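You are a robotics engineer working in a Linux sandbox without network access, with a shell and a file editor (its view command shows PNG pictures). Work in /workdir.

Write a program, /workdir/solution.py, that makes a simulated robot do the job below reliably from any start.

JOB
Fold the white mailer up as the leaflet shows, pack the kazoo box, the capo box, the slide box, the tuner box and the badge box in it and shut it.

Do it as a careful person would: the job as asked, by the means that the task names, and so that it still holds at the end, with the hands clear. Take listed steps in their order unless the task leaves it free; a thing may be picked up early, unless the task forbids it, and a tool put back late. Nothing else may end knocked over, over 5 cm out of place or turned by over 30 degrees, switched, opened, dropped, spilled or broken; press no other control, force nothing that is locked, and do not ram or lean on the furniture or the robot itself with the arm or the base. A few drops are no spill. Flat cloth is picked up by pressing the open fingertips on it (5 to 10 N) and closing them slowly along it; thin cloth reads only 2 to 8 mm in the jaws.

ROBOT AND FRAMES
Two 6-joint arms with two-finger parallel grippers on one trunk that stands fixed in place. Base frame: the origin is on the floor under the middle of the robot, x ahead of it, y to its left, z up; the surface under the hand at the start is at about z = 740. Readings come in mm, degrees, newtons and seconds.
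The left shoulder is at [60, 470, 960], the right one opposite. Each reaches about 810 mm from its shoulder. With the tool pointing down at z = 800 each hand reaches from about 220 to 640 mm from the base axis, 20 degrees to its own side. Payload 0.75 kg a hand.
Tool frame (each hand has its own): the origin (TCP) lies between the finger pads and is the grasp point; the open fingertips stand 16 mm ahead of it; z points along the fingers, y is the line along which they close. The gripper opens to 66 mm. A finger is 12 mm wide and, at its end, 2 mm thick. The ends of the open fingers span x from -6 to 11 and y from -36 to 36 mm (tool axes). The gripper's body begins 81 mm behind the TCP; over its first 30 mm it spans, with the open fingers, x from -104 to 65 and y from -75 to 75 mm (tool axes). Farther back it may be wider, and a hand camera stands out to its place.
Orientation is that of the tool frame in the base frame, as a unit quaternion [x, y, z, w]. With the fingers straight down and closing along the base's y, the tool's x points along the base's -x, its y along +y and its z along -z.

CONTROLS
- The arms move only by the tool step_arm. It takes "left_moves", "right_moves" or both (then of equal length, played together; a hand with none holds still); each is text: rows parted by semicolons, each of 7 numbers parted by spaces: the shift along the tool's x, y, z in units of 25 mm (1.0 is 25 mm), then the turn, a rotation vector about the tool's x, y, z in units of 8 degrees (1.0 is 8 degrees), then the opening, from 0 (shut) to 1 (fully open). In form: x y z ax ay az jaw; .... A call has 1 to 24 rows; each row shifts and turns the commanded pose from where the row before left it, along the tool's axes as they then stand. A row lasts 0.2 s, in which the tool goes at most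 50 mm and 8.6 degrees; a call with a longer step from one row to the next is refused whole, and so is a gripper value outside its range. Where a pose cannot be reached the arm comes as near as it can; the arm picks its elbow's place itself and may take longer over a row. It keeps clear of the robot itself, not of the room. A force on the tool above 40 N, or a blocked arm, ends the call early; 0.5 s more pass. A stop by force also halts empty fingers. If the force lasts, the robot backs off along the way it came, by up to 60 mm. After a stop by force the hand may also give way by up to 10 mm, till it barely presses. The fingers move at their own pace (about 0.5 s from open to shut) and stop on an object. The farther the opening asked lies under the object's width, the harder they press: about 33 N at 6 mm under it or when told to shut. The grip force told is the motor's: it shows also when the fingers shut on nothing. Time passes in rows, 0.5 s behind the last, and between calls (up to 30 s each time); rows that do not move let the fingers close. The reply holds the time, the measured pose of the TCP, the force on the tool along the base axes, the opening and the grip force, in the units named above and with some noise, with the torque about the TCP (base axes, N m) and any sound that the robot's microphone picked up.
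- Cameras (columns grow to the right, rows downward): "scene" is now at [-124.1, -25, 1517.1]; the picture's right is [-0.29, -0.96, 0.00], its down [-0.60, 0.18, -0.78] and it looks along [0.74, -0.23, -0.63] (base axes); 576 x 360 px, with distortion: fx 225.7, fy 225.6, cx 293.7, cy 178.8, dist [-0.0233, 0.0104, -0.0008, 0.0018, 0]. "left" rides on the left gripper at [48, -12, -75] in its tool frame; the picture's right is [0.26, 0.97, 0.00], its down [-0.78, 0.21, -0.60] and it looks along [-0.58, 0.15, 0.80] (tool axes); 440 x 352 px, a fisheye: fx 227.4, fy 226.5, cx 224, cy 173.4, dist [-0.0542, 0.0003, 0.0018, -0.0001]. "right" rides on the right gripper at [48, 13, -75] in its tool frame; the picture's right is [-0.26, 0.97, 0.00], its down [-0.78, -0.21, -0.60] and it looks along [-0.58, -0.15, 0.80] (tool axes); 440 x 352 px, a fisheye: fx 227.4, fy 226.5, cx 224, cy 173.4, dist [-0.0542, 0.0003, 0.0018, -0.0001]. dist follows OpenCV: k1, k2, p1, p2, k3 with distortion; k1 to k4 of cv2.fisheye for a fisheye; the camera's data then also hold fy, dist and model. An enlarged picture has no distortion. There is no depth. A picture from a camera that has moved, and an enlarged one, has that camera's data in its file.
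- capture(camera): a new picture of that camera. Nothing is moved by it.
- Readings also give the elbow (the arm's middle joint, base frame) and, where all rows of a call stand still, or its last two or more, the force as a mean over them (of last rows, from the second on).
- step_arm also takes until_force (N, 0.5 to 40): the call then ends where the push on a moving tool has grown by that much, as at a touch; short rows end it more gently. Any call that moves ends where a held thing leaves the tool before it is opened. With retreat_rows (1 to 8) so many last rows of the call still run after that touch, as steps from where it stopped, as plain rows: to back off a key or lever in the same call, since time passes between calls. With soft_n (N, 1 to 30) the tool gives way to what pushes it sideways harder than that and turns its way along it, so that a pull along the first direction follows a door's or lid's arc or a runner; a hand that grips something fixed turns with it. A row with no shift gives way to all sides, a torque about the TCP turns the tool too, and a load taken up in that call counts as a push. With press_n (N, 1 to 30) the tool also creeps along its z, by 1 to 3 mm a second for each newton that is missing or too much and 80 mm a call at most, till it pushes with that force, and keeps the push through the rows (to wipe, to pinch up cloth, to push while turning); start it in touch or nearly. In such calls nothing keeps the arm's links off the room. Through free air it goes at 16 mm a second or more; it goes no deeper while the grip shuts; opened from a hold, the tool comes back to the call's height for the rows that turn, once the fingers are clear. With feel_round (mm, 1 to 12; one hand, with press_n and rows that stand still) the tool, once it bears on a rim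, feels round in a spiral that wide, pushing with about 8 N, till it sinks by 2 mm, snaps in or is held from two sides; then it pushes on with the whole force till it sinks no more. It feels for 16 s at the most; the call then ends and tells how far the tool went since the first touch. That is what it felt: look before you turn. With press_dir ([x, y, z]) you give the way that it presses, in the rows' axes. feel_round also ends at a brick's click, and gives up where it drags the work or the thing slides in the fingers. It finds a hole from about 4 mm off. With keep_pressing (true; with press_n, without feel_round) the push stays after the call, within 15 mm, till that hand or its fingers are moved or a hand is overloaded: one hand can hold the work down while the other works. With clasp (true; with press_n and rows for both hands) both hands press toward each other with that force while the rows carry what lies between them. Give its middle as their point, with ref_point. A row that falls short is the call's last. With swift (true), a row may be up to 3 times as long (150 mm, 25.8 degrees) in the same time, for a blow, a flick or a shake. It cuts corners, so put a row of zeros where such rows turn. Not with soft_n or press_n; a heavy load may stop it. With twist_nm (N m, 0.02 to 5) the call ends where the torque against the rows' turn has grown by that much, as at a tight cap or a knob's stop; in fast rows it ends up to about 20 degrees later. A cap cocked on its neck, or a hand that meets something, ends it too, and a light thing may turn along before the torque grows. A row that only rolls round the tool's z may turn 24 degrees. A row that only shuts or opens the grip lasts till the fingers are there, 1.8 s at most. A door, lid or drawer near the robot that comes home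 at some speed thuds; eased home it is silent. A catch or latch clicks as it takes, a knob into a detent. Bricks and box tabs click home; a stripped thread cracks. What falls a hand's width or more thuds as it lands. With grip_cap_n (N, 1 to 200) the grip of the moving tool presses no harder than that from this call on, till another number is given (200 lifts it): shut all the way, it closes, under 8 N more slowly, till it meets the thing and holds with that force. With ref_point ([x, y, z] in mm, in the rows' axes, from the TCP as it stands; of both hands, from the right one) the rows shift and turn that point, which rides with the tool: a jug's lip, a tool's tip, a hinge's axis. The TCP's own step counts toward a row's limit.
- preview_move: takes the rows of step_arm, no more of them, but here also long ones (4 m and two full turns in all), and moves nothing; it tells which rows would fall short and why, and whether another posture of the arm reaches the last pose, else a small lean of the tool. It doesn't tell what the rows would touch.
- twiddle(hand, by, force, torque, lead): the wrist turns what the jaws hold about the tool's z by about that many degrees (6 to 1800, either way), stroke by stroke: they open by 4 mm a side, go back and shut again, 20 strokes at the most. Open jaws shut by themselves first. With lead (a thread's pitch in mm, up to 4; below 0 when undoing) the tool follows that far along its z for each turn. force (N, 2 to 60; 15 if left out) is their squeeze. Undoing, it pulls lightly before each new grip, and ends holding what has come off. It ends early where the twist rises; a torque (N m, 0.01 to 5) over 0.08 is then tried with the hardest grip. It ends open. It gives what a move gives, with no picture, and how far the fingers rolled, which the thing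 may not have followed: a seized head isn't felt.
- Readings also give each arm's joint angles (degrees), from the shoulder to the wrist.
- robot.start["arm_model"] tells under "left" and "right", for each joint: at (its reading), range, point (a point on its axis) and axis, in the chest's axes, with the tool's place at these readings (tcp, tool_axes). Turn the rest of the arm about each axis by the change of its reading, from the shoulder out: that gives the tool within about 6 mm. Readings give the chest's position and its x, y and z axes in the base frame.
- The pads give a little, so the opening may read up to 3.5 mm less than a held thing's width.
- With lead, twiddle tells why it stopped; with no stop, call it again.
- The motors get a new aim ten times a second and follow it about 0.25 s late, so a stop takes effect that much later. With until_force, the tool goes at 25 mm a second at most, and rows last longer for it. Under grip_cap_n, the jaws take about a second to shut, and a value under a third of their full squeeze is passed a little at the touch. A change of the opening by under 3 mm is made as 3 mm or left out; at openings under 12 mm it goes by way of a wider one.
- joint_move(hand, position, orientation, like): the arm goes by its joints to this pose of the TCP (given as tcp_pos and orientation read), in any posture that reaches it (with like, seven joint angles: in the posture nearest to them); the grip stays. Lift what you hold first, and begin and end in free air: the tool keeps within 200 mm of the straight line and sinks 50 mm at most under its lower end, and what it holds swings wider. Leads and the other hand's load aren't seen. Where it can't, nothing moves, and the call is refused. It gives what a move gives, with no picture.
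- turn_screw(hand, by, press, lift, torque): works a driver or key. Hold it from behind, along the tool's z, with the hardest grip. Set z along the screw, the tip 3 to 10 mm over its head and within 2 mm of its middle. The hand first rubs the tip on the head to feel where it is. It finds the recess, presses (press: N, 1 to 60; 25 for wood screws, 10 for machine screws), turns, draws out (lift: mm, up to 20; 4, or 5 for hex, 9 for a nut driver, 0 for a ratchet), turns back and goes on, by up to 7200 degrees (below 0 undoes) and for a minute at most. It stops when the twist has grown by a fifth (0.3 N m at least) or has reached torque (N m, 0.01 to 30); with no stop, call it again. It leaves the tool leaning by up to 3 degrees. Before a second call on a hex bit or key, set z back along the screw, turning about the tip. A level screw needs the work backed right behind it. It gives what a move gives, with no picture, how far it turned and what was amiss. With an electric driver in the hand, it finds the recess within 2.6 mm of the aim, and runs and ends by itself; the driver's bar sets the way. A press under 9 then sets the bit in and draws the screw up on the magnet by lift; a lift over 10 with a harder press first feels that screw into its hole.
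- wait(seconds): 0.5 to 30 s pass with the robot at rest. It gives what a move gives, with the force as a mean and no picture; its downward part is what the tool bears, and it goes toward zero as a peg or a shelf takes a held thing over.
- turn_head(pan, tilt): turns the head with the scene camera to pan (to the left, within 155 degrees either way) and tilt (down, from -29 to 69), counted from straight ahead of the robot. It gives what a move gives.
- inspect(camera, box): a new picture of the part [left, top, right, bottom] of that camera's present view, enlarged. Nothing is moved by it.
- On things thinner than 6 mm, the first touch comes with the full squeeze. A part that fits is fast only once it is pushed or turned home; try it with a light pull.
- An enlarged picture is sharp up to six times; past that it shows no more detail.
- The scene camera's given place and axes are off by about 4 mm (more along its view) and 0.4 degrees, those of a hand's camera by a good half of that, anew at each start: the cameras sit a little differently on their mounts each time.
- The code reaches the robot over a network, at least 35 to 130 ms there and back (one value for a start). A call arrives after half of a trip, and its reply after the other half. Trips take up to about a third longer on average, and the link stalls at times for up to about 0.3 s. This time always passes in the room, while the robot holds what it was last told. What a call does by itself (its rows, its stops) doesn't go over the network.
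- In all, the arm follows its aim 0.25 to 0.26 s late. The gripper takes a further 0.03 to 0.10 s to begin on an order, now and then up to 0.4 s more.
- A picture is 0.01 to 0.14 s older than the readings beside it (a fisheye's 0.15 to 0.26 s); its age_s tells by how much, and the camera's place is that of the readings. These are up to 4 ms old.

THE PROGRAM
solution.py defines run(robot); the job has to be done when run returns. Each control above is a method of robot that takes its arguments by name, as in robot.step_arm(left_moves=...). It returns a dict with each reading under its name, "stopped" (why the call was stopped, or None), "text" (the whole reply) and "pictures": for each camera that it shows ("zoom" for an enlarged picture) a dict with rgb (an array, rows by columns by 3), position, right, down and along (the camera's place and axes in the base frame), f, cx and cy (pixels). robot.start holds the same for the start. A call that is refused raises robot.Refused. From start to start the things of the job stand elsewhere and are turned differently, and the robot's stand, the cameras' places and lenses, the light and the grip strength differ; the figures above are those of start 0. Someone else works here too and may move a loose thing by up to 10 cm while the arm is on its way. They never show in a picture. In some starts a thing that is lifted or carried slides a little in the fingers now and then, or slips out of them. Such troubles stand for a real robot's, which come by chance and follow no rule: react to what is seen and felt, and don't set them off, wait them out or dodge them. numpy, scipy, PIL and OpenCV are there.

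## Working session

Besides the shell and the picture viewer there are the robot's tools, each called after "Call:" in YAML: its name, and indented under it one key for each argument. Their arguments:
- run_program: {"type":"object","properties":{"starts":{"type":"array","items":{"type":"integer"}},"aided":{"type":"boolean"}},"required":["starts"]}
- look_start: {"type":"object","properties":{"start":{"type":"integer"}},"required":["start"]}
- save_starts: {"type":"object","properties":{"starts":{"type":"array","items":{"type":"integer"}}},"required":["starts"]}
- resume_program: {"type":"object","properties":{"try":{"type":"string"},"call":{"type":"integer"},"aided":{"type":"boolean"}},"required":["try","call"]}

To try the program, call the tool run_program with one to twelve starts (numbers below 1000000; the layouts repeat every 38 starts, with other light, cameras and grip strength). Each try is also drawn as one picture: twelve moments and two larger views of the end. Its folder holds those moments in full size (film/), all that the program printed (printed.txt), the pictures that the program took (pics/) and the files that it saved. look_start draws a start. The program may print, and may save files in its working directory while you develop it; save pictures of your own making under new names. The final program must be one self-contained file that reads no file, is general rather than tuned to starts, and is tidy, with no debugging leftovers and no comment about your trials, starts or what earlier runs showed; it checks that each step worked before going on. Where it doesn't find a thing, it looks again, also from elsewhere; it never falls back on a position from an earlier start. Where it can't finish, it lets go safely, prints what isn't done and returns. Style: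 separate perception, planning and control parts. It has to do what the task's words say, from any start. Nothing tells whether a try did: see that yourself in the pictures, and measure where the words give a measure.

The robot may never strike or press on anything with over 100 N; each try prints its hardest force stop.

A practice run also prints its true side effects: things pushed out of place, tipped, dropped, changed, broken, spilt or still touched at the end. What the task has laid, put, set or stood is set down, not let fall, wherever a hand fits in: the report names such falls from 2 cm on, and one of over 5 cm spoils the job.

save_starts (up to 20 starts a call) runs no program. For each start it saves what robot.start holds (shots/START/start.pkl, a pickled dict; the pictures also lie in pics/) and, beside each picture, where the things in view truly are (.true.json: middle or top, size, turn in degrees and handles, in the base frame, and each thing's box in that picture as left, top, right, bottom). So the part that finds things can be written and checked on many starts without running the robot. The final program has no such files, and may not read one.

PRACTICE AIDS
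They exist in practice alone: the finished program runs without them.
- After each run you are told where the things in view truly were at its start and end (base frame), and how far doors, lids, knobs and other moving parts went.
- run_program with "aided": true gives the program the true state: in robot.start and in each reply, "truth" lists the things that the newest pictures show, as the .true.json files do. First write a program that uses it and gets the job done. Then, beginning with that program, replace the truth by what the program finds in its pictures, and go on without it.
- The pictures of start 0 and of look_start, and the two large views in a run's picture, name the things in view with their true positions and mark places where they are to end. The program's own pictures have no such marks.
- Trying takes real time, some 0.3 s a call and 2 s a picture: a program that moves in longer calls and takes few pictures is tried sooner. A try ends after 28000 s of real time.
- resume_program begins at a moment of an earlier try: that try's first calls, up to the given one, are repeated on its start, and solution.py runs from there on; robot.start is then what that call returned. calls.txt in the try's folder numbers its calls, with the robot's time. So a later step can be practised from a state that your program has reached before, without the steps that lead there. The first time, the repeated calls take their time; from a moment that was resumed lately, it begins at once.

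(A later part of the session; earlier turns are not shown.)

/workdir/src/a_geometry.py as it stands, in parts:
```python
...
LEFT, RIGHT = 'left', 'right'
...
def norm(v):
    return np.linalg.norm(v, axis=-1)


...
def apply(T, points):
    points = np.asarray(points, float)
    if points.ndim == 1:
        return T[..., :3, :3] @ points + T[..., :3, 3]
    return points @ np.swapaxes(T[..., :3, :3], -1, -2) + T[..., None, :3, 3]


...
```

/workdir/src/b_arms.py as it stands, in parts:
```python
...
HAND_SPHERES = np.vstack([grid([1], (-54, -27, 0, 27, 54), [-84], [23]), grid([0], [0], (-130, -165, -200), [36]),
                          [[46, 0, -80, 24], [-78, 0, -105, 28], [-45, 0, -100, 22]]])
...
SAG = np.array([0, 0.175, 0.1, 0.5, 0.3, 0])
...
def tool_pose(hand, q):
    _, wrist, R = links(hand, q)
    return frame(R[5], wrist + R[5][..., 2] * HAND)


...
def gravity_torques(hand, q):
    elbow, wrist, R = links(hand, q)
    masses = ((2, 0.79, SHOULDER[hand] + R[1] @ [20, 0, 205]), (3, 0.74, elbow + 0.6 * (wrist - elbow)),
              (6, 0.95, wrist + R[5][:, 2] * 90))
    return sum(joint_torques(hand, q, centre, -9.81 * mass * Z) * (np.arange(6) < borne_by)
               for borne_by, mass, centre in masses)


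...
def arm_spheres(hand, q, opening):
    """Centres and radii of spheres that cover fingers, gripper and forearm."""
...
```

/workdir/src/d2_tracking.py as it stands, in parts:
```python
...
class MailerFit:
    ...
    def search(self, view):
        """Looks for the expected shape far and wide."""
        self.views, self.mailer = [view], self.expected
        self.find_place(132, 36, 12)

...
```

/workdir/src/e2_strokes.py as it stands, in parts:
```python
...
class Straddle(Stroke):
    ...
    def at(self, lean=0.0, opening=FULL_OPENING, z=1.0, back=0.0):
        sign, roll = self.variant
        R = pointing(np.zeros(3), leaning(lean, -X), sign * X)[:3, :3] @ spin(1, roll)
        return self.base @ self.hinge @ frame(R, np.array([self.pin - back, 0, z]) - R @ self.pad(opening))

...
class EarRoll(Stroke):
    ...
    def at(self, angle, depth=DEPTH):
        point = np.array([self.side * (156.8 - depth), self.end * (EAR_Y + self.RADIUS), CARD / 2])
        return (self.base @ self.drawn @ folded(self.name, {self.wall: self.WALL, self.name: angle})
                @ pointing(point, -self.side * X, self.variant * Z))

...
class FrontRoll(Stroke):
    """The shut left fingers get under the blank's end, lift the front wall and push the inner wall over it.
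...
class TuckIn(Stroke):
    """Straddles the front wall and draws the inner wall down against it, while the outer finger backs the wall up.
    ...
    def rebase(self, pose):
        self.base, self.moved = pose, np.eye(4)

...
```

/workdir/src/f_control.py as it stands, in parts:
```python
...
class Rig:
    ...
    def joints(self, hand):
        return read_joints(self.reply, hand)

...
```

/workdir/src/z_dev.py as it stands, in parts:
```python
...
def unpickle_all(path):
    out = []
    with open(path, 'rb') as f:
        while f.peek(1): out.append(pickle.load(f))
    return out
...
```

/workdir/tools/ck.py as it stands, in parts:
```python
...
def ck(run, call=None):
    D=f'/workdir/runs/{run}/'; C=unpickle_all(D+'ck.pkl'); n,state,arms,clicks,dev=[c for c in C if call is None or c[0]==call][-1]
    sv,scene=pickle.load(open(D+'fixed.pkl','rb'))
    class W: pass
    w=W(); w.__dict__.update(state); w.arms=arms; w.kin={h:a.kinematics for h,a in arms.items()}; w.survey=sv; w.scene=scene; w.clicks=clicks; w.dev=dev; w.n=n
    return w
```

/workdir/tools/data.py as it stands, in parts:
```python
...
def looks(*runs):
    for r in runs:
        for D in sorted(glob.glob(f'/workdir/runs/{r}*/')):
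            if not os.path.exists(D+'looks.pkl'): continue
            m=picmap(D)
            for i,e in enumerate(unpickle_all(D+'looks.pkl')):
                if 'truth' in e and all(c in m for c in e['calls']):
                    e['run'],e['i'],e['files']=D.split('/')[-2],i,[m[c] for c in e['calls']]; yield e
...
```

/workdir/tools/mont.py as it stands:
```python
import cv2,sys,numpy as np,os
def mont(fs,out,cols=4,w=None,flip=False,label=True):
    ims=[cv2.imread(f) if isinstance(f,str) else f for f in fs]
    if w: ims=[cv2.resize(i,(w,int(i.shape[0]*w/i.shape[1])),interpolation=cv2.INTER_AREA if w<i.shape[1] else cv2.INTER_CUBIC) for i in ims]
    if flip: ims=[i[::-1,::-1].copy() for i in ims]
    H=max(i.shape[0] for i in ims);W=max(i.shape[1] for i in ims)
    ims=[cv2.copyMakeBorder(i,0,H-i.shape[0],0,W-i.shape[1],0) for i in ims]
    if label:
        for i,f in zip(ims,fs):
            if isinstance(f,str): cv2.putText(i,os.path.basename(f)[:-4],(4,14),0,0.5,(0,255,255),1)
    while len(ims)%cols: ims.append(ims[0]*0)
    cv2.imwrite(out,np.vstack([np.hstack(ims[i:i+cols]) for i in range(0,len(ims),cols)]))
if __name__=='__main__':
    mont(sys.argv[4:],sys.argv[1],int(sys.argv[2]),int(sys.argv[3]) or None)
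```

```bash
cd /workdir/runs; for s in 1 4 5 8 9; do echo "== $s"; grep -n -B7 -A4 "SETBACK" 101_start$s/notes.txt | cut -c1-170 | grep -v "^.*    L " ; done | head -230
```

```text
== 1
80-  look 439 (432,-227,186.8) FW=90 wt=73 iw=16 nw=92 nfe=90 fw=86 ffe=100 unclear ERR [ 1.1 -0.6  0. ] {'ffe': -10}
81-tuck_in @440 t=773
82-  look 442 (432,-227,186.9) wt=76 unclear ERR [ 1.2 -0.9  0. ] {'ffe': -22}
83-STOP call 446 left hand out of reach, approached as far as the arm can: row 2 (row 2: the arm would meet the other arm; shor
84:SETBACK out of reach
85-let_go @447 t=795
86-  look 455 (428,-225,182.5) FW=51 wt=56 iw=24 nw=87 nfe=85 fw=84 ffe=83 
87-roll_front_wall @462 t=814
88-  look 465 (428,-225,182.7)  
--
99-  look 494 (429,-181,182.1) wt=78 iw=38 nw=92 fw=90 ffe=89 unclear 
100-tuck_in @495 t=859
101-  look 497 (429,-181,182.1)  unclear ERR [ 1.3 -0.6  0. ] {'ffe': 10}
102-STOP call 501 left hand out of reach, approached as far as the arm can: row 2 (row 2: the arm would meet the other arm; shor
103:SETBACK out of reach
104-let_go @502 t=881
105-STOP call 504 left hand out of reach, approached as far as the arm can: row 1 (row 1: the arm would meet the other arm; shor
106-  look 511 (437,-168,175.8) FW=51 wt=56 iw=29 nw=87 nfe=85 fw=84 ffe=83 
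107-roll_front_wall @519 t=899
--
157-  touch rise -1.9 push 20 reads 18 in 2
158-  look 741 (471,-165,189.3) nwg=92 
159-fold flap @742 t=1274
160-  look 744 (471,-165,189.3)  
161-  touch rise -1.8 push 29 reads 27 in 3
162-  level -4.5
163-  look 762 (472,-157,188.7)  
164:SETBACK the flap stands at 0 degrees only
165-let_go @763 t=1304
166-  look 765 (472,-157,188.7)  
167-fold flap @766 t=1308
168-  look 768 (472,-157,188.7)  
== 4
20-fold near wall @182 t=308
21-  touch rise -2.2 push 20 reads 21 in 3
22-  look 196 (494,-224,183.1) nw=77 nfe=-4 nbe=-4 
23-fold near wall @197 t=337
24-  touch rise -2.0 push 19 reads 17 in 2
25-STOP call 205 stopped in row 24 (right hand): the force on the tool passed its limit at 40 N (the readings are from after th
26-  look 209 (502,-223,182.4)  
27:SETBACK the near wall stands at 78 degrees only
28-let_go @210 t=361
29-  look 212 (502,-223,182.4)  
30-move_mailer [ 425. -315.  190.] @213 t=370
31-  look 216 (502,-223,182.3)  
--
114-  look 583 (441,-132,184.0)  
115-fold far wing @584 t=1011
116-  look 587 (441,-132,183.9)  
117-  touch rise -0.7 push 28 reads 30 in 3
118-  level -2.5
119-  look 609 (439,-132,183.8)  
120-  hand 611 far wing -0 -> -1 true 0
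121:SETBACK the far wing stands at -1 degrees only
122-let_go @611 t=1050
123-  look 613 (439,-132,184.1)  
124-fold far wing @614 t=1054
125-  look 616 (439,-132,183.8)  
== 5
== 8
144-  box 747 kazoo box  [260. 255. 104. 749.] 0.88 err 2.2 [-0.3  1.8  0. ]
145-  box 748 capo box  [331. 269.  98. 749.] 0.91 err 1.7 [-0.1  1.7  0. ]
146-  box 749 slide box  [403. 284. 107. 749.] 0.86 err 1.5 [-0.3  1.5  0. ]
147-  box 750 tuner box  [487. 256.  99. 749.] 0.93 err 1.7 [-0.   1.6  0. ]
148-  box 751 badge box  [469. 342.  16. 749.] 0.84 err 1.9 [-1.   1.6  0. ]
149-  box 753 kazoo box left [256. 251. 103. 749.] 0.75 err 6.5 [-4.6 -1.9  0. ]
150-  pick kazoo box left lean 0 to [290. 100.  90.] relay
151:SETBACK the kazoo box is not held
152-let_go @761 t=1295
153-  look 763 (417,-193,184.1)  
154-pack_next @764 t=1299
155-  box 765 kazoo box  [258. 254. 102. 749.] 0.85 err 1.4 [-0.8  0.8  0. ]
== 9
44-  touch rise -1.4 push 17 reads 19 in 2
45-  look 296 (398,-204,165.2) fw=81 ERR [ 1.5 -0.4 -0.3] {'wt': 4}
46-  hand 298 far wall 82 -> 81 true 81
47-fold far wall @298 t=516
48-  touch rise -1.5 push 15 reads 17 in 2
49-  look 309 (382,-202,166.3)  
50-  hand 311 far wall 82 -> 83 true 82
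51:SETBACK the far wall stands at 83 degrees only
52-let_go @311 t=545
53-  look 313 (382,-202,166.5)  ERR [ 1.6 -0.9 -0.3] {'l': 5}
54-fold far wall @314 t=553
55-  look 316 (382,-202,166.5)  
--
89-heard 457 click, click
90-  look 463 (413,-204,186.2) iw=99 ffe=90 
91-fold near wing @464 t=848
92-  look 466 (413,-204,186.1)  
93-  touch rise -2.2 push 19 reads 28 in 2
94-  level -2.0
95-  look 486 (415,-204,185.9)  
96:SETBACK the near wing stands at -1 degrees only
97-let_go @487 t=878
98-  look 489 (415,-204,185.9)  
99-fold near wing @490 t=884
100-  look 492 (415,-204,185.9)  
--
115-  look 578 (363,-250,202.1)  
116-fold far wing @579 t=1025
117-  look 582 (363,-250,202.1)  
118-  touch rise -1.5 push 26 reads 29 in 3
119-  level -4.0
120-  look 601 (355,-251,200.6)  
121-  hand 603 far wing 1 -> 1 true 1
122:SETBACK the far wing stands at 1 degrees only
123-let_go @603 t=1060
124-  look 605 (355,-251,200.6)  
125-fold far wing @606 t=1065
126-  look 608 (355,-251,200.6)  
```

```bash
cd /workdir/runs; for s in 1 3 4 5 8 9; do echo "== $s"; grep -A22 "^roll_front_wall" 101_start$s/notes.txt | head -24 | cut -c1-150; done
```

```text
== 1
roll_front_wall @405 t=721
    L 414 0 -0 -0 83 82 t11 [-117.    8.] [-10.   2.]
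    L 416 0 -0 -0 83 82 t11 [-114.    6.] [-10.   3.]
    L 418 13 8 7 82 82 t0 [-100.    5.] [-16.   2.]
    L 421 77 6 5 82 82 t0 [-18.  76.] [12. -3.]
  look 422 (429,-225,187.0) FW=77 wt=6 iw=5 nw=82 nfe=87 ffe=86 ERR [ 1.1 -1.5 -0.1] {'nfe': -10, 'ffe': -11}
    L 426 91 27 11 92 82 t0 [13. 75.] [-21.   3.]
    L 428 91 40 17 92 82 t0 [19. 69.] [-25.  12.]
    L 430 90 62 14 92 82 t0 [22. 65.] [-13.  14.]
    L 432 90 66 15 92 82 t0 [23. 63.] [-15.  14.]
    L 434 90 69 17 92 82 t0 [23. 61.] [ 1. 21.]
    L 436 90 70 18 92 82 t0 [23. 61.] [-4. 18.]
  look 439 (432,-227,186.8) FW=90 wt=73 iw=16 nw=92 nfe=90 fw=86 ffe=100 unclear ERR [ 1.1 -0.6  0. ] {'ffe': -10}
tuck_in @440 t=773
  look 442 (432,-227,186.9) wt=76 unclear ERR [ 1.2 -0.9  0. ] {'ffe': -22}
STOP call 446 left hand out of reach, approached as far as the arm can: row 2 (row 2: the arm would meet the other arm; shor
SETBACK out of reach
let_go @447 t=795
  look 455 (428,-225,182.5) FW=51 wt=56 iw=24 nw=87 nfe=85 fw=84 ffe=83 
roll_front_wall @462 t=814
  look 465 (428,-225,182.7)  
    L 472 51 56 24 88 84 t0 [-37.  86.] [-10.   0.]
    L 474 51 56 24 89 84 t0 [-40.  79.] [-10.   1.]
    L 476 51 56 24 89 84 t0 [-38.  82.] [12. -2.]
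== 3
roll_front_wall @405 t=740
    L 416 -2 -0 -0 82 82 t11 [-107.    5.] [-15.   3.]
    L 418 -1 -0 -0 82 82 t11 [-108.    5.] [ 7. -6.]
    L 420 -1 -0 -0 82 82 t11 [-107.    6.] [10. -5.]
    L 422 16 9 8 82 82 t0 [-96.   6.] [-15.   3.]
    L 425 78 6 4 82 82 t0 [-18.  76.] [11. -4.]
  look 426 (394,-221,188.5) FW=78 wt=6 iw=4 nw=82 nfe=87 ffe=86 ERR [0.3 0.  0. ] {'nfe': -13, 'ffe': -13}
    L 430 91 39 11 92 82 t0 [20. 75.] [-21.   1.]
    L 432 91 61 14 92 82 t0 [27. 68.] [-18.  11.]
    L 434 91 66 27 92 82 t0 [29. 63.] [-16.  15.]
    L 436 90 67 27 92 82 t0 [30. 62.] [-14.  15.]
    L 438 90 69 51 92 82 t0 [31. 57.] [ 7. 14.]
    L 440 87 72 68 92 82 t0 [30. 42.] [-5.  4.]
  look 443 (396,-187,185.6) FW=82 wt=62 iw=58 nw=88 nfe=89 nbe=60 ffe=89 unclear ERR [  0.8 -10.7  -0.1] {'FW': -18, 'nbe': 16, 'ffe': -32}
tuck_in @445 t=796
  look 447 (396,-187,185.2) fw=88 unclear ERR [ 1.5 -9.1  1.1] {'FW': -10, 'wt': 9, 'nbe': 14, 'ffe': -104}
  look 481 (401,-213,184.7) FW=51 wt=39 iw=67 nw=83 nfe=82 fw=84 ffe=83 unclear ERR [ 0.2 -2.   0.5] {'nfe': -19}
  look 484 (401,-213,184.6)  unclear 
SETBACK the front wall stands at 49 degrees only
let_go @491 t=896
  look 492 (401,-213,184.6)  
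roll_front_wall @493 t=896
  look 496 (401,-213,184.9)  
    L 505 51 39 67 88 84 t0 [-28.  72.] [-10.   1.]
== 4
roll_front_wall @427 t=758
  look 431 (439,-307,181.9)  
    L 440 0 -0 -0 82 82 t11 [-118.    5.] [-10.   4.]
    L 442 0 -0 -0 82 82 t11 [-116.    6.] [-10.   4.]
    L 444 0 -0 -0 82 82 t11 [-118.    5.] [ 3. -5.]
    L 446 9 8 7 81 82 t0 [-106.    4.] [-20.   4.]
    L 449 80 6 4 80 82 t0 [-15.  75.] [11. -3.]
  look 450 (439,-223,180.2) FW=80 wt=6 iw=4 nw=80 nfe=88 ffe=87 ERR [ 0.5 -0.5 -0. ] {'nfe': -10, 'ffe': -13}
    L 454 91 33 12 92 82 t0 [16. 74.] [-22.   3.]
    L 456 91 56 11 92 82 t0 [22. 67.] [-19.   9.]
    L 458 90 67 14 92 82 t0 [24. 63.] [-17.  17.]
    L 460 90 69 15 92 82 t0 [24. 62.] [-18.  17.]
    L 462 90 70 24 92 82 t0 [24. 60.] [-20.  21.]
    L 464 90 71 24 92 82 t0 [24. 60.] [ 3. 16.]
  look 467 (441,-222,180.4) FW=90 wt=73 iw=24 nw=92 nfe=90 fw=87 ffe=102 unclear ERR [ 1.  -1.   0.1] {'ffe': -22}
tuck_in @468 t=813
  look 470 (442,-222,180.5) wt=79 iw=20 nw=89 unclear ERR [ 0.1 -1.1  0.1] {'nfe': -12, 'ffe': -22}
heard 490 click, click
  look 497 (445,-224,179.9) iw=100 ffe=90 
fold near wing @498 t=873
  look 500 (445,-224,180.0)  
  touch rise -0.3 push 19 reads 28 in 2
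  level -2.0
== 5
roll_front_wall @376 t=700
  look 380 (439,-291,180.5)  
    L 388 0 -0 -0 82 82 t11 [-112.    5.] [-10.   4.]
    L 390 14 9 8 81 82 t0 [-98.   5.] [-17.   4.]
    L 393 81 5 4 81 82 t0 [-14.  74.] [12. -3.]
  look 394 (442,-207,178.7) FW=81 wt=5 iw=4 nw=81 nfe=88 ffe=87 ERR [ 0.6 -0.6 -0. ] {'nfe': -10, 'ffe': -12}
    L 398 91 38 13 92 82 t0 [19. 74.] [-16.   4.]
    L 400 91 60 13 92 82 t0 [24. 68.] [-18.  10.]
    L 402 90 68 16 92 82 t0 [26. 65.] [-22.  18.]
    L 404 90 68 17 92 82 t0 [26. 64.] [-7. 18.]
    L 406 90 70 24 92 82 t0 [26. 63.] [-11.  22.]
    L 408 90 71 24 92 82 t0 [26. 62.] [-4. 17.]
  look 411 (446,-208,179.1) FW=90 wt=73 iw=23 nw=92 nfe=90 fw=87 ffe=101 unclear ERR [ 0.7 -0.3 -0.1] {'ffe': -26}
tuck_in @412 t=754
  look 414 (446,-208,179.1) wt=76 unclear ERR [ 0.8 -0.4 -0. ] {'ffe': -28}
heard 434 click, click
  look 441 (448,-206,178.4) wt=80 iw=100 nw=89 ffe=90 
fold near wing @442 t=816
  look 444 (448,-206,178.3)  
  touch rise -1.2 push 29 reads 30 in 5
  level -2.0
  look 467 (448,-206,178.3) nwg=18 
fold near wing @468 t=851
== 8
roll_front_wall @400 t=704
    L 410 0 -0 -0 85 82 t11 [-113.   10.] [-9.  4.]
    L 412 0 -0 -0 85 82 t11 [-112.    7.] [-1.  3.]
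    L 414 0 -0 -0 85 82 t11 [-113.    6.] [ 9. -6.]
    L 416 12 8 7 84 82 t0 [-101.    4.] [-17.   3.]
    L 419 79 6 5 83 82 t0 [-16.  77.] [-16.   1.]
  look 420 (407,-214,189.0) FW=79 wt=6 iw=5 nw=83 nfe=88 ffe=87 ERR [ 0.8 -0.4 -0.2] {'nfe': -11, 'ffe': -10}
    L 424 91 30 12 92 82 t0 [17. 76.] [-23.   3.]
    L 426 91 42 17 92 82 t0 [23. 69.] [-29.  12.]
    L 428 90 63 18 92 82 t0 [27. 63.] [-14.  12.]
    L 430 90 68 20 92 82 t0 [27. 61.] [-10.  13.]
    L 432 90 70 21 92 82 t0 [27. 60.] [-5. 17.]
    L 434 90 72 21 92 82 t0 [27. 60.] [-12.  12.]
  look 437 (409,-213,189.0) FW=90 wt=73 iw=21 nw=92 nfe=90 fw=86 ffe=98 unclear ERR [ 0.5 -0.8  0.1] {'ffe': -12}
tuck_in @438 t=754
  look 440 (409,-214,189.3) wt=75 unclear ERR [ 0.4  0.  -0.1] {'ffe': -12}
heard 461 click, click
  look 468 (412,-214,189.1) wt=80 iw=100 nw=89 fw=89 ffe=90 
fold near wing @469 t=813
  look 471 (412,-214,189.0)  
  touch rise -1.3 push 24 reads 28 in 3
  level -2.0
  look 492 (412,-214,189.0) nwg=18 
== 9
roll_front_wall @405 t=744
  look 409 (419,-286,189.1)  ERR [ 0.6 -1.4 -0.4] {'FW': -5, 'wt': 4}
    L 418 0 0 0 82 82 t12 [-116.    6.] [-11.   4.]
    L 420 13 8 7 80 82 t1 [-98.   4.] [-15.   2.]
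    L 423 79 6 4 81 82 t0 [-15.  76.] [11. -3.]
  look 424 (409,-204,186.5) FW=79 wt=6 iw=4 nw=81 nfe=87 ffe=87 unclear ERR [ 1.5 -2.  -0.5] {'wt': -6, 'nfe': -11, 'ffe': -11}
    L 428 91 33 11 92 82 t0 [17. 75.] [-22.   4.]
    L 430 91 42 17 92 82 t0 [23. 71.] [-27.  15.]
    L 432 90 65 17 92 82 t0 [26. 65.] [-11.  13.]
    L 434 90 68 18 92 82 t0 [26. 63.] [-7. 16.]
    L 436 90 70 20 92 82 t0 [26. 62.] [ 1. 20.]
    L 438 90 72 20 92 82 t0 [26. 62.] [-7. 15.]
  look 441 (412,-203,186.7) FW=90 wt=74 iw=20 nw=92 nfe=90 fw=87 ffe=97 unclear ERR [ 1.3 -2.8 -0.2] {'ffe': -13}
tuck_in @442 t=800
  look 444 (412,-204,186.9) wt=80 iw=17 nw=89 unclear ERR [ 1.1 -1.8 -0.2] {'ffe': -21}
heard 457 click, click
  look 463 (413,-204,186.2) iw=99 ffe=90 
fold near wing @464 t=848
  look 466 (413,-204,186.1)  
  touch rise -2.2 push 19 reads 28 in 2
  level -2.0
  look 486 (415,-204,185.9)  
SETBACK the near wing stands at -1 degrees only
```

```bash
cd /workdir/runs; awk '$1>=750 && $1<=764' 101_start8/calls.txt | cut -c1-220; sed -n 150,175p 101_start8/notes.txt | cut -c1-150; cat ../src/e4_packing.py | sed -n 1,146p
```

```text
750 1278.2 s inspect
751 1278.4 s inspect
752 1282.8 s step_arm
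753 1282.8 s capture
754 1285.0 s step_arm
755 1285.7 s step_arm
756 1286.6 s step_arm
757 1288.4 s step_arm
758 1291.0 s step_arm
759 1293.6 s step_arm
760 1294.3 s joint_move
761 1295.1 s step_arm
762 1298.6 s step_arm
763 1298.7 s inspect
764 1298.8 s inspect
  pick kazoo box left lean 0 to [290. 100.  90.] relay
SETBACK the kazoo box is not held
let_go @761 t=1295
  look 763 (417,-193,184.1)  
pack_next @764 t=1299
  box 765 kazoo box  [258. 254. 102. 749.] 0.85 err 1.4 [-0.8  0.8  0. ]
  box 766 capo box  [331. 269.  98. 749.] 0.89 err 1.4 [-0.6  1.2  0. ]
  box 767 slide box  [402. 284. 107. 749.] 0.84 err 1.3 [-0.8  1.   0. ]
  box 768 tuner box  [487. 256.  99. 749.] 0.91 err 1.3 [-0.5  1.1  0. ]
  box 769 badge box  [469. 342. 106. 749.] 0.84 err 2.2 [-1.5  1.6  0. ]
  box 772 kazoo box left [258. 251. 102. 749.] 0.73 err 2.9 [-1.5 -2.1  0. ]
  pick kazoo box left lean 12 to [290. 100.  90.] relay
pack_next @782 t=1328
  box 785 kazoo box  [289. 102.  90. 740.] 0.90 err 1.4 [-1.2  0.5  0. ]
  box 786 capo box  [331. 269.  98. 749.] 0.89 err 1.8 [-0.6  1.7  0. ]
  box 787 slide box  [402. 284. 107. 749.] 0.84 err 1.3 [-0.8  1.   0. ]
  box 788 tuner box  [487. 256.  99. 749.] 0.91 err 1.3 [-0.5  1.1  0. ]
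  box 789 badge box  [469. 342. 106. 749.] 0.84 err 2.2 [-1.5  1.6  0. ]
  box 792 kazoo box right [285. 105.  89. 740.] 0.84 err 6.9 [-5.1  3.5  0. ]
  pick kazoo box right lean 12 to [ 484.9 -193.5   94. ] tray
  look 800 (417,-193,184.0)  
  look 810 (425,-191,184.0)  
  box 812 kazoo box  [ 488. -197.   96.  743.] 0.90 err 0.9 [-0.3 -0.4  0. ]
pack_next @812 t=1375
  box 813 capo box  [331. 269.  98. 749.] 0.89 err 1.4 [-0.6  1.2  0. ]
  box 814 slide box  [402. 284. 107. 749.] 0.84 err 1.3 [-0.8  1.   0. ]
# ======================================================================================================
# Planning: bringing a box to its slot
# ======================================================================================================

CARRY_HEIGHT, FINGER_PLAY = 72.0, 18.0
RELAY_PLACES = grid(span(290, 540, 25), span(-150, 250, 25), span(0, 330, 30))


@dataclass
class Transfer:
    hand: str
    grasp: np.ndarray       # the tool's pose in the box's frame
    width: float            # between the fingers; 0 if their shut tips slide the box
    goal: np.ndarray        # the box's pose at the end
    into_tray: bool

    @property
    def opening(self):
        return self.width and self.width + FINGER_PLAY

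    def over(self, box_pose):
        """The tool's pose at carrying height above a box."""
        return shift(z=CARRY_HEIGHT) @ box_pose @ self.grasp


def grasps_of(size):
    """Tool poses in a box's frame, with the width between the fingers and the lean of the hand."""
    options = [(along, across, lean, sign) for along, across in ((X, Y), (Y, X)) if across @ size < FULL_OPENING - FINGER_PLAY
               for lean in (0, 12, -12, 24, -24, 35, -35, 45, -45, 54, -54) for sign in (1, -1)]
    poses = [pointing(along * (8 * sind(lean) - along @ size * np.trunc(lean / 34) * 0.2) + (5.5 + 4 * abs(sind(lean))) * Z,
                      leaning(lean, along), sign * across)
             for along, across, lean, sign in options]
    return np.array(poses), np.array([option[1] @ size for option in options]), np.array([option[2] for option in options])


def touches_of(size):
    """Tool poses in a box's frame with the shut fingertips on its top, and the lean of the hand."""
    options = grid((0, -0.25, 0.25), (0, 20, 35, 48), span(0, 330, 30), (1, -1))
    poses = [pointing(size * [along, 0, 1] + (6 * sind(lean) - 1) * Z, leaning(lean, spin(2, heading) @ X), sign * spin(2, heading) @ Y)
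             for along, lean, heading, sign in options]
    return np.array(poses), options[:, 1] + 80 * np.abs(options[:, 0])


def plan_peek(arms, room, spot):
    """A hand and a pose from which its camera looks down on a spot of the table, or None."""
    poses, _, leans = grasps_of(np.array([40, 40, 20]))
    poses = shift(*spot + 30 * Z) @ poses @ shift(25, 0, -150)
    merits = {hand: np.minimum(ease(arm, room, poses[:, None]), 10) - 0.1 * np.abs(leans) for hand, arm in arms.items()}
    hand = max(merits, key=lambda hand: merits[hand].max())
    return (hand, poses[merits[hand].argmax()]) if merits[hand].max() > 0 else None


def slot_poses(item, mailer):
    """The ways in which a box may lie in its slot."""
    turns = (90, 270, 0, 180) if item.size[0] - item.size[1] < 8 else (90, 270)
    return mailer.pose @ lying([(*item.slot, yaw) for yaw in turns], CARD)


class TransferPlanner:
    """Finds a hand that can take a box to its slot, or else to a place from which the other hand can.

    A box that is awkward to grasp is first slid to a better place. Grasps that have failed are avoided.
    """
    GOOD, AWKWARD, HOPELESS = 7.0, -2.5, -11.0

    def __init__(self, arms, room, survey, mailer, box, others, failures):
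        self.arms, self.room, self.survey, self.mailer, self.box, self.failures = arms, room, survey, mailer, box, failures
        self.grasps, self.widths, self.leans = grasps_of(box.size)
        self.obstacles = cKDTree(np.vstack([apply(mailer.pose, shell(mailer.angles))] + [other.skin() for other in others]))

    def leeway(self, hand, poses, opening):
        """How well a hand comes down to each of these poses."""
        paths = np.stack([poses, shift(z=CARRY_HEIGHT / 2) @ poses, shift(z=CARRY_HEIGHT) @ poses], -3)
        leeway = np.minimum(joint_leeway(joint_path(self.arms[hand], paths)).min(-1), AMPLE)
        some, spheres = leeway > -8, np.vstack([HAND_SPHERES, finger_spheres(opening)])
        body = apply(poses[some], HAND_SPHERES[:, :3])
        room, table = ((free - HAND_SPHERES[:, 3]).min(1) for free in (self.room.clearance(body), body[..., 2] - TABLE))
        things = self.obstacles.query(apply(paths[some], spheres[:, :3]), distance_upper_bound=60)[0] - spheres[:, 3]
        leeway[some] = np.min([leeway[some], room / 2, 1.5 * room, table / 2, things.min((1, 2)) + 4], 0)
        for failed_hand, failed in self.failures:
            alike = (norm((poses - failed)[..., :3, 3]) < 25) & (norm(poses[..., :3, :3] - failed[:3, :3]).max(-1) < 0.3)
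            leeway = np.where(alike & (hand == failed_hand), np.minimum(leeway, 3) - 4, leeway)
        return leeway

    def merits(self, hand, boxes):
        """How well a hand gets at boxes that lie at these poses, for each of them and each grasp."""
        merits = np.zeros((len(boxes), len(self.grasps)))
        for width in set(self.widths):
            some = self.widths == width
            merits[:, some] = self.leeway(hand, boxes[:, None] @ self.grasps[some], width + FINGER_PLAY)
        return merits - 0.06 * np.abs(self.leans)

    def ground(self, places, margin):
        """For places of the box: whether it lies on the board, whether on the table, and the room round it."""
        rim = apply(lying(places), grid(span(-0.5, 0.5, 0.25), (-0.5, 0.5), [0]) * (self.box.size + 2 * margin))
        rows, columns = np.moveaxis(np.rint(map_cells(rim)).astype(int), -1, 0)
        on_table = (self.room.clearance(rim + 3 * Z).min(1) > 0) & (self.room.inset(rim).min(1) > 10)
        under_card = map_mask(cv2.convexHull(apply(self.mailer.pose, shell(self.mailer.angles))[:, :2].astype(np.float32))[:, 0])
        room = np.where(under_card[rows, columns].any(1), 0, self.obstacles.query(rim + 18 * Z)[0].min(1))
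        return self.survey.board[rows, columns].mean(1), on_table, room

    def relay_poses(self):
        """Free places on the table and on the board."""
        on_board, on_table, room = self.ground(RELAY_PLACES, 12)
        free = ((on_board == 1) | on_table) & (room > 18)
        return lying(RELAY_PLACES[free], TABLE + BOARD_HEIGHT * on_board[free, None])

    def plan_slide(self):
        """The best way to slide the box, with its merit."""
        ways = np.array([distance * spin(2, heading) @ X for distance in (30, 50, 75, 100, 125) for heading in range(0, 360, 20)])
        place = place_of(self.box.pose)
        on_board, on_table, _ = self.ground(place + ways, 0)
        room = np.min([self.ground(place + share * ways, 0)[2] for share in (0.25, 0.5, 0.75, 1)], 0)
        goals = frame(p=ways - on_table[:, None] * (self.box.pose[2, 3] - TABLE) * Z) @ self.box.pose
        worth = np.minimum(np.max([self.merits(hand, goals).max(1) for hand in SIDE], 0), 5) - norm(ways) / 50
        worth -= 20 * ((on_board < 0.75) & ~on_table) + np.maximum(6 - room, 0)
        (touches, oddness), options = touches_of(self.box.size), []
        for hand in SIDE:
            at_first = self.leeway(hand, self.box.pose @ touches, 0)
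            for i in np.argsort(-worth)[:8]:
                merits = np.minimum(at_first, self.leeway(hand, goals[i] @ touches, 0)) - 0.03 * oddness
                options.append((min(merits.max(), worth[i]) + 0.05 * (merits.max() + worth[i]),
                                Transfer(hand, touches[merits.argmax()], 0, goals[i], False)))
        return max(options, key=lambda option: option[0])

    def plan(self):
        slots, relays = slot_poses(self.box.item, self.mailer), self.relay_poses()
        taking = {hand: self.merits(hand, self.box.pose[None]) for hand in SIDE}
        easiest = max(merits.max() for merits in taking.values())
        if easiest < self.AWKWARD:
            merit, slide = self.plan_slide()
            if merit > max(easiest + 1, self.HOPELESS):
                return slide
        putting = {hand: self.merits(hand, slots) for hand in SIDE}
        options = [(np.minimum(taking[hand], putting[hand]), hand, slots) for hand in SIDE]
        if max(merits.max() for merits, _, _ in options) < self.GOOD and len(relays):
            at_relay = {hand: self.merits(hand, relays) for hand in SIDE}
            onward = np.max([np.minimum(at_relay[hand], putting[hand].max(0)).max(1) for hand in SIDE], 0)
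            detour = norm((relays - self.box.pose)[:, :3, 3]) / 200 + norm(turn_vector(relays @ inverse(self.box.pose))) / 200
            options += [(np.minimum(np.minimum(taking[hand], at_relay[hand]), onward[:, None]) - 3 - detour[:, None], hand, relays)
                        for hand in SIDE]
        merits, hand, goals = max(options, key=lambda option: option[0].max())
        if merits.max() < self.HOPELESS:
            raise Setback(f'the {self.box.item.name} is out of reach')
        goal, grasp = np.unravel_index(merits.argmax(), merits.shape)
        return Transfer(hand, self.grasps[grasp], self.widths[grasp], goals[goal], goals is slots)
```

```bash
cd /workdir/runs; ls 101_start8 | head -20; cat 101_start8/printed.txt | tail -20; cat ../tools/ed.py; cat ../tools/dd.sh
```

```text
boxes.pkl
calls.txt
ck.pkl
film
film.png
fixed.pkl
hands.pkl
looks.pkl
notes.txt
pics
printed.txt
solution.py
Setback: the kazoo box is not held.
The mailer is folded, packed and shut.
def sub(p,*pairs):
    p='/workdir/src/'+p.removesuffix('.py')+'.py'; s=open(p).read()
    for a,b in zip(pairs[::2],pairs[1::2]):
        assert s.count(a)==1,(p,a,s.count(a)); s=s.replace(a,b)
    open(p,'w').write(s)
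def between(p,a,b,new):
    """replaces from the start of a up to (not including) b; b=None: to the end"""
    p='/workdir/src/'+p.removesuffix('.py')+'.py'; s=open(p).read(); assert s.count(a)==1,(p,a,s.count(a)); i=s.index(a); j=len(s) if b is None else s.index(b,i+1)
    open(p,'w').write(s[:i]+new+s[j:])
#!/bin/bash
# dd.sh starts...: dry runs on two cores, one short line each
cd /workdir/tools; A=(); B=(); i=0; for s in "$@"; do if ((i++%2)); then B+=($s); else A+=($s); fi; done
(timeout 560 python3 dry2.py ${A[@]} > /tmp/o1 2>&1 & if ((${#B[@]})); then timeout 560 python3 dry2.py ${B[@]} > /tmp/o2 2>&1; else : > /tmp/o2; fi; wait)
cat /tmp/o1 /tmp/o2 | sed 's/The mailer is folded, packed and shut./ok/' | uniq | awk '{printf "%s ",$0} /rows/{print ""}' | sed 's/  */ /g' | cut -c1-330 | sort -n
```

```bash
cd /workdir; cat src/e3_stations.py; cat tools/S.py; cat tools/ck.py
```

```text
# ======================================================================================================
# Planning: where the mailer has to lie for each step
# ======================================================================================================

@dataclass
class Crease:
    """How a panel is folded by straddling its hinge."""
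    panel: str
    length: float
    enough: float           # rest angle to reach
    overbend: float         # angle to which it is pushed for that
    squeeze: float          # N on the edge while lifting

    def gain(self, angle):
        """By how much a stroke raises the rest angle."""
        return np.interp(angle, [0, 20, 45, self.enough + 5], [13, 16, 20, 2])


CREASES = {crease.panel: crease for crease in (
    [Crease(f'{side} wall', SIDE_LENGTH, 83, 172, 12.5) for side in SIDES]
    + [Crease(f'{side} wing', WING_LENGTH, 86, 172, 7.5) for side in SIDES]
    + [Crease('flap', FLAP_LENGTH, 66, 140, 11)])}
EAR_FOLDED, EAR_SQUARE, BACK_WALL_CREASED, LID_STUCK, LID_SHUT, FLAP_TUCKED = 60, 86, 18, 70, 86, 70
SLIDES = (0, 45, 90)
FOOTING = np.array([(-85, -75, 0), (85, -75, 0), (-60, 110, 0), (60, 110, 0.0)])


def roll_strokes(angles, slide):
    roll = FrontRoll(angles['front wall'], angles['wall top'] + angles['inner wall'], slide)
    angle = 89 if angles['front wall'] > 30 else min(angles['near wall'] - 2, 86)
    grip = WallGrip('near', 55, angle, [np.eye(4), roll.moved(1, 0), roll.moved(0, 1)], 92)
    grip.variants = [(1, 25)]
    return [grip, roll, TuckIn(roll)]


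@dataclass
class Task:
    """What a step asks of the mailer's place."""
    ways: list              # alternatives, each a list of strokes
    footing: np.ndarray = field(default_factory=lambda: FOOTING)    # points that need the table under them

    def way_merits(self, arms, room, places):
        poses = lying(places)
        return np.array([np.min([stroke.merits(arms, room, poses).max(1) for stroke in way], 0) - 0.5 * i
                         for i, way in enumerate(self.ways)])

    def leeway(self, arms, room, places, angles):
        """The leeway of hands and card at each place."""
        leeway = np.minimum(card_leeway(room, places, angles), room.inset(apply(lying(places), self.footing)).min(1) / 2)
        hopeful = leeway > -5
        leeway[~hopeful] = -50
        if hopeful.any():
            leeway[hopeful] = np.minimum(leeway[hopeful], self.way_merits(arms, room, places[hopeful]).max(0))
        return leeway


def apart(places, place):
    """Millimetres between places of the mailer, a degree counting for three."""
    return norm((places - place) * [1, 1, 3])


def card_leeway(room, places, angles):
    rims = shell(angles, rims_only=True)
    return in_batches(lambda some: room.clearance(apply(lying(some), rims)).min(1), places) / 2


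def folding_task(name, angles):
    crease, now = CREASES[name], angles[name]
    stages = [now] + [angle for angle in (30, 55, 74) if now + 5 < angle < crease.enough + 4]
    fingers = grid([-crease.length - 8 if now < Straddle.FLAT else 0, 40], (-10, 10), [0])
    return Task([[Straddle(crease, angle) for angle in stages]], np.vstack([FOOTING, apply(hinge_frame(name), fingers)]))


def task_for(step, angles):
    if step in CREASES:
        return folding_task(step, angles)
    if step.endswith('ear'):
        return Task([[EarRoll(*step.split()[:2], angles)]])
    if step == 'front wall':
        return Task([roll_strokes(angles, slide) for slide in SLIDES])
    if step == 'latch':
        return Task([[TopPress()]])
    if step == 'back wall':
        return Task([[Clamp(), LidLift(angles)] + [EarFlatten(side, 70) for side in SIDES]])
    if step == 'packing':
        return Task([[Packing()]])
    return Task([[FlapTuck()] + [LidPush()] * int(angles['lid'] < LID_STUCK)])


LATCHED = {'front wall': 90, 'wall top': 80, 'inner wall': 100, 'near wall': 89, 'far wall': 89,
           'near front ear': 90, 'far front ear': 90}
# The steps in their order, with the angles at which each leaves the card.
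AGENDA = {
    'near wall': {'near wall': 86}, 'far wall': {'far wall': 86},
    'far front ear': {'far front ear': 75}, 'far back ear': {'far back ear': 75},
    'near front ear': {'near front ear': 75}, 'near back ear': {'near back ear': 75},
    'front wall': {**LATCHED, 'wall top': 72, 'inner wall': 108},
    'latch': LATCHED,
    'far wing': {'far wing': 90}, 'near wing': {'near wing': 90}, 'flap': {'flap': 70},
    'back wall': {'back wall': 30, 'flap': 66, 'near back ear': 90, 'far back ear': 90},
    'packing': {},
    'lid': {'back wall': 89, 'lid': 92, 'flap': 88}}
LID_PARTS = ('far wing', 'near wing', 'flap')
# Steps of one stage may be taken in any order.
STAGE = {step: stage for step in AGENDA for stage in ('near wall', 'far wall', 'ear', 'wing') if step.endswith(stage)}
STAGE['far wall'] = 'near wall'


@dataclass
class Move:
    worth: float
    leeway: float
    place: np.ndarray
    stroke: Stroke


class StationPlanner:
    """Chooses places for the mailer that suit a step, and as many of the following steps as may be."""
    PLACES = grid(span(290, 560, 15), span(-510, -90, 15), span(154, 214, 6))
    ENOUGH, GOOD = 1.0, 6.0
    WELL_IN_VIEW, MOST_MOVES = -380, 3

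    def __init__(self, arms, survey):
        self.arms, self.tables, self.failures = arms, {}, []
        self.full_room, self.cleared_room = Room(survey), Room(survey, BOARD_HEIGHT)

    def room(self, step):
        return self.cleared_room if step in ('packing', 'lid') else self.full_room

    def leeway(self, step, places, angles):
        """The leeway for a step at each place; less of it near places where that step has failed."""
        leeway = task_for(step, angles).leeway(self.arms, self.room(step), places, angles)
        failed = sum(apart(places, place) < 25 for name, place in self.failures if name == step)
        return np.where(failed, np.minimum(leeway, np.maximum(np.minimum(leeway, 4) - 2 * failed, -4)), leeway)

    def suits(self, step, mailer):
        return self.leeway(step, mailer.place[None], mailer.angles)[0]

    def outlook(self, step, angles):
        """For every place, how many of the following steps could be done there too."""
        angles, count, still = dict(angles), 0, 1.0
        for name in list(AGENDA)[list(AGENDA).index(step):]:
            if name != step:
                if name not in self.tables:
                    self.tables[name] = self.leeway(name, self.PLACES, angles)
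                still = np.minimum(still, np.clip(self.tables[name] / self.GOOD, 0, 1))
                count = count + still
            angles.update(AGENDA[name])
        return count

    @staticmethod
    def routes(room, mailer, goal, stopovers):
        """The freest ways to the goal, straight or by one of the stopovers, each with what it lacks of room."""
        detours = apart(stopovers, mailer.place) + apart(stopovers, goal)
        middles = np.vstack([(mailer.place + goal) / 2, stopovers[np.argsort(detours)[:360:3]]])
        ways = np.concatenate([np.linspace(mailer.place, middles, 6, axis=1), np.linspace(middles, goal, 6, axis=1)[:, 1:]], 1)
        leeway = card_leeway(room, ways.reshape(-1, 3), mailer.angles).reshape(len(ways), -1)
        lack = np.minimum(leeway.min(1) - min(leeway[0, 0] - 1.5, leeway[0, -1] - 1, 1), 0)
        return [(ways[i], lack[i]) for i in np.argsort(-lack, kind='stable')[:12]]

    def mover(self, room, mailer, route):
        """A bound stroke that takes the mailer along a route, and its leeway."""
        moves = inverse(mailer.pose) @ lying(route)
        strokes = [WallGrip(side, y, min(mailer.angles[f'{side} wall'] + 10, 89), moves)
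                   for y in (15, -15, 45, -45) for side in SIDES if mailer.angles[f'{side} wall'] > 55]
        card = cKDTree(shell(mailer.angles))
        strokes = [stroke for stroke in strokes if stroke.keeps_off(card)] or [Drag(moves)]
        merits = [stroke.merits(self.arms, room, mailer.pose[None]).max() - 0.3 * i for i, stroke in enumerate(strokes)]
        return strokes[np.argmax(merits)].bind(self.arms, room, mailer.pose), max(merits)

    def choose(self, steps, mailer, moved):
        """One of the steps, and the move that has to come before it, if any; moved counts the moves just made."""
        leeways = {step: self.suits(step, mailer) for step in steps}
        for step in sorted(steps, key=lambda step: mailer.angles.get(step, 0) < 5):
            if leeways[step] >= self.ENOUGH:
                return step, None
        moves = {step: move for step in steps for move in [self.next_move(step, mailer)] if move}
        step = max(steps, key=leeways.get)
        futile = [move.leeway < leeways[step] + 2 or apart(move.place, mailer.place) < 9 for move in moves.values()]
        if leeways[step] > -8 and (all(futile) or moved >= self.MOST_MOVES):
            return step, None
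        if not moves:
            raise Setback(f'there is no room to work on the {step}')
        return max(moves.items(), key=lambda pair: pair[1].worth)

    def next_move(self, step, mailer):
        """The best place for a step that the mailer can be taken to, or None."""
        if mailer.angles['lid'] >= LID_STUCK:
            return None
        room = self.room(step)
        can_turn = max(mailer.angles[f'{side} wall'] for side in SIDES) > 55
        places = self.PLACES if can_turn else np.unique(self.PLACES * [1, 1, 0] + Z * mailer.place[2], axis=0)
        leeway = self.leeway(step, places, mailer.angles)
        worth = 2 * np.minimum(leeway, self.GOOD) + 0.3 * leeway - 0.008 * norm((places - mailer.place) * [1, 1, 2])
        worth += 0.03 * np.minimum(places[:, 1] - self.WELL_IN_VIEW, 0) + (self.outlook(step, mailer.angles) if can_turn else 0)
        stopovers = places[card_leeway(room, places, mailer.angles) > 2]
        makeshift, least = None, -6
        for i in np.argsort(-worth)[:15]:
            nearby = places[i] + (grid(span(-9, 9, 3), span(-9, 9, 4.5), span(-4, 4, 2) if can_turn else [0])
                                  if -8 < leeway[i] < self.GOOD else np.zeros((1, 3)))
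            finer = self.leeway(step, nearby, mailer.angles)
            for route, lack in self.routes(room, mailer, nearby[finer.argmax()], stopovers) if finer.max() > least else []:
                stroke, merit = self.mover(room, mailer, route)
                tightest = min(merit, lack, finer.max())
                if tightest > least:
                    makeshift, least = Move(worth[i] + 2 * tightest, finer.max(), route[-1], stroke), tightest
                if tightest == 0:
                    return makeshift
        return makeshift
"""from S import *: everything in src, plus helpers"""
import sys,glob,os,pickle,json,time
for _f in sorted(glob.glob('/workdir/src/*.py')): exec(compile(open(_f).read(),_f,'exec'),globals())
from mont import mont
np.set_printoptions(suppress=True,linewidth=200,precision=1)
def start(s):
    d=pickle.load(open(f'/workdir/shots/{s}/start.pkl','rb')); T={}
    for c in ('left','right','scene'):
        for t in json.load(open(f'/workdir/shots/{s}/pics/000_{c}.true.json'))['things']: T[t['name']]=t
    return d,T
def pic(f):
    p=json.load(open(f[:-3]+'json')); p['rgb']=cv2.imread(f)[...,::-1].copy(); return p
def dots(im,uv,c=(0,0,255),k=1):
    for u in np.reshape(uv,(-1,2)):
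        if np.isfinite(u).all() and abs(u).max()<1e4: cv2.circle(im,(int(round(((u[0]+.5)*k-.5)*8)),int(round(((u[1]+.5)*k-.5)*8))),5,c,-1,cv2.LINE_AA,3)
def show_survey(shot,place,sv,label):
    im=(255*(top_view(shot)/255)**.7).astype('u1')[...,::-1].copy()
    for m,c in ((sv.table,(255,255,0)),(sv.clutter,(0,0,255)),(sv.board,(255,0,0)),(map_mask(apply(lying(place),np.c_[BLANK_OUTLINE,np.zeros(len(BLANK_OUTLINE))])),(255,0,255))):
        im[m&~ndimage.binary_erosion(m)]=c
    f=apply(lying(sv.leaflet),LEAFLET_FACE); o=shot.pose[:3,3]; f=o+(f-o)*((740-o[2])/(f[:,2:]-o[2]))
    cv2.polylines(im,[map_cells(f)[:,::-1].astype('i4')],True,(0,255,255))
    im=im[230:20:-1,335:15:-1].copy(); cv2.putText(im,str(label),(5,20),0,.6,(255,255,0),2); return im
sys.modules['<run_path>']=sys.modules[__name__]
def picmap(D):
    calls=[int(l.split()[0]) for l in open(D+'calls.txt') if l.split()[-1] in('capture','inspect')]; fs=sorted(glob.glob(D+'pics/*.png'),key=lambda f:int(os.path.basename(f).split('_')[0]))
    fs=[f for f in fs if not os.path.basename(f).startswith('000')]; return dict(zip(calls[::-1],fs[::-1]))
def layout(s):
    o=pickle.load(open('/workdir/tools/sv.pkl','rb'))[s]; return o['place'].copy(),Survey(o['table'],o['clutter'],o['board'],o['leaflet']),o
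CUBE_CORNERS = grid(*[(-0.5, 0.5)] * 3)
from S import *
def ck(run, call=None):
    D=f'/workdir/runs/{run}/'; C=unpickle_all(D+'ck.pkl'); n,state,arms,clicks,dev=[c for c in C if call is None or c[0]==call][-1]
    sv,scene=pickle.load(open(D+'fixed.pkl','rb'))
    class W: pass
    w=W(); w.__dict__.update(state); w.arms=arms; w.kin={h:a.kinematics for h,a in arms.items()}; w.survey=sv; w.scene=scene; w.clicks=clicks; w.dev=dev; w.n=n
    return w
```

```bash
cd /workdir/tools; export OMP_NUM_THREADS=1 PYTHONPATH=$PYTHONPATH:.; cat > gap.py <<'E'
from ck import *
import re
def gap(w,pose,la,ra,steps,cmd=True):
    roll=FrontRoll(0,0,0); roll.ALONG=la; roll.base=pose; t=TuckIn(roll); t.ALONG=ra; t.variant=-1; t.rebase(pose)
    qr=w.kin[RIGHT].joints(t.at(*t.LAND[-1])); out=[]
    if cmd: qr=qr-SAG*gravity_torques(RIGHT,qr)
    for s in steps:
        ql=w.kin[LEFT].joints(roll.at(*s,0,1))
        if cmd: ql=ql-SAG*gravity_torques(LEFT,ql)
        c,r=arm_spheres(RIGHT,qr,0); L=apply(tool_pose(LEFT,ql),HAND_SPHERES[:,:3])
        out.append((norm(c[-5:,None]-L)-r[-5:,None]-HAND_SPHERES[:,3]).min())
    return np.array(out)
for run in ['101_start%d'%s for s in (1,3,4,5,8,9)]+['098_start%d'%s for s in (0,2,6,18,21,24)]:
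    N=open(f'/workdir/runs/{run}/notes.txt').read()
    if 'tuck_in @' not in N: continue
    w=ck(run); n=int(re.search(r'tuck_in @(\d+)',N).group(1))
    e=[e for e in unpickle_all(f'/workdir/runs/{run}/looks.pkl') if e['calls'][0]<=n][-1]; pose=e['seen'].pose
    st=[(23,61),(8,75),(10,64),(-20,70),(-60,110)]
    print(run,e['seen'].place,gap(w,pose,78,-66,st),gap(w,pose,78,-66,st[:1],False),gap(w,pose,86,-74,st),w.kin[LEFT].offsets,w.kin[RIGHT].offsets)
E
python3 gap.py
```

```text
101_start1 [ 433.  -227.8  186.8] [22.9 22.6 25.8 39.3 63.1] [29.8] [27.1 28.4 33.3 50.1 72.3] [ 0.6 -0.1  0.2 -3.4  0.8 -4.3] [ 0.6  0.3 -0.3 -0.1  2.8 -0.8]
101_start3 [ 396.6 -198.1  185.5] [44.  43.4 48.8 63.4 78.9] [52.4] [51.7 51.4 56.2 71.2 89.1] [-1.   0.1  0.5  1.3 -0.2  2.6] [ 0.2  0.4 -0.   0.4  1.3  2.7]
101_start4 [ 441.7 -223.   180.5] [27.6 29.9 33.9 53.3 74.9] [35.6] [34.6 37.1 40.5 58.9 84.2] [ 0.3 -0.3  0.1 -1.3  1.  -0.9] [-0.1  0.1 -0.2  1.1 -1.3 -1.7]
101_start5 [ 446.8 -207.9  179. ] [48.7 49.5 53.8 70.  89.9] [56.5] [57.6 58.7 62.5 77.8 97.5] [-2.2 -0.   0.1  6.2  0.1  0.4] [ 0.8  0.1 -0.  -2.2  0.2  1.8]
101_start8 [ 409.9 -214.2  189.1] [45.1 42.5 49.  63.1 76.4] [56.] [52.  49.7 55.7 69.2 83. ] [-0.9 -0.4  0.   2.9 -1.6  3.3] [ 0.1  0.  -0.2 -0.3  2.  -1.4]
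101_start9 [ 413.4 -205.5  186.5] [38.4 36.8 42.8 58.2 72.6] [47.9] [45.2 43.9 49.4 64.  80.7] [-0.7 -0.1  0.3  3.4 -2.2 -1.8] [-0.4 -0.6  0.7  0.   0.2  3. ]
098_start0 [ 431.2 -195.3  177.7] [39.9 41.2 45.8 61.2 77.4] [46.9] [47.2 48.7 52.7 69.9 88.7] [-1.1 -0.2  0.   2.1 -0.6 -2.9] [ 0.   0.4 -0.4  1.  -1.2 -2.2]
098_start2 [ 446.2 -194.5  198.9] [ 8.5  6.9 13.2 30.7 53.1] [18.1] [11.7 10.9 16.4 33.4 56.6] [ 0.6 -0.3  0.6 -0.7 -2.5 -2.5] [ 0.   0.2  0.3 -1.  -1.6 -1.9]
098_start6 [ 377.2 -251.9  188.1] [38.3 36.1 41.6 54.9 71.1] [50.6] [47.4 45.5 50.5 62.8 78.5] [ 0.1  0.5  0.1  0.2  3.6 -1.9] [-0.8  0.2 -0.1  2.6 -0.7 -1.7]
098_start18 [ 402.4 -226.3  189.3] [40.2 38.5 44.  58.2 74.9] [50.7] [48.7 47.3 52.3 65.6 81.9] [-0.5  0.  -0.3  0.5  2.4  4.1] [-0.4  0.2 -0.1  2.  -1.6  2.9]
098_start21 [ 420.9 -233.1  180.6] [38.1 38.9 43.6 61.1 80.3] [47.9] [45.8 46.8 51.  67.6 88.8] [-0.1  0.2 -0.2 -0.1  1.2 -2.1] [ 0.   0.  -0.2  0.6 -2.1  2.1]
098_start24 [ 431.8 -205.6  185.3] [37.2 37.9 42.8 60.5 80.4] [46.1] [44.4 45.4 49.8 66.7 87.7] [-0.7  0.   0.2  1.8  1.2  0.2] [ 1.1  0.2 -0.  -2.8  1.3  2.1]
```

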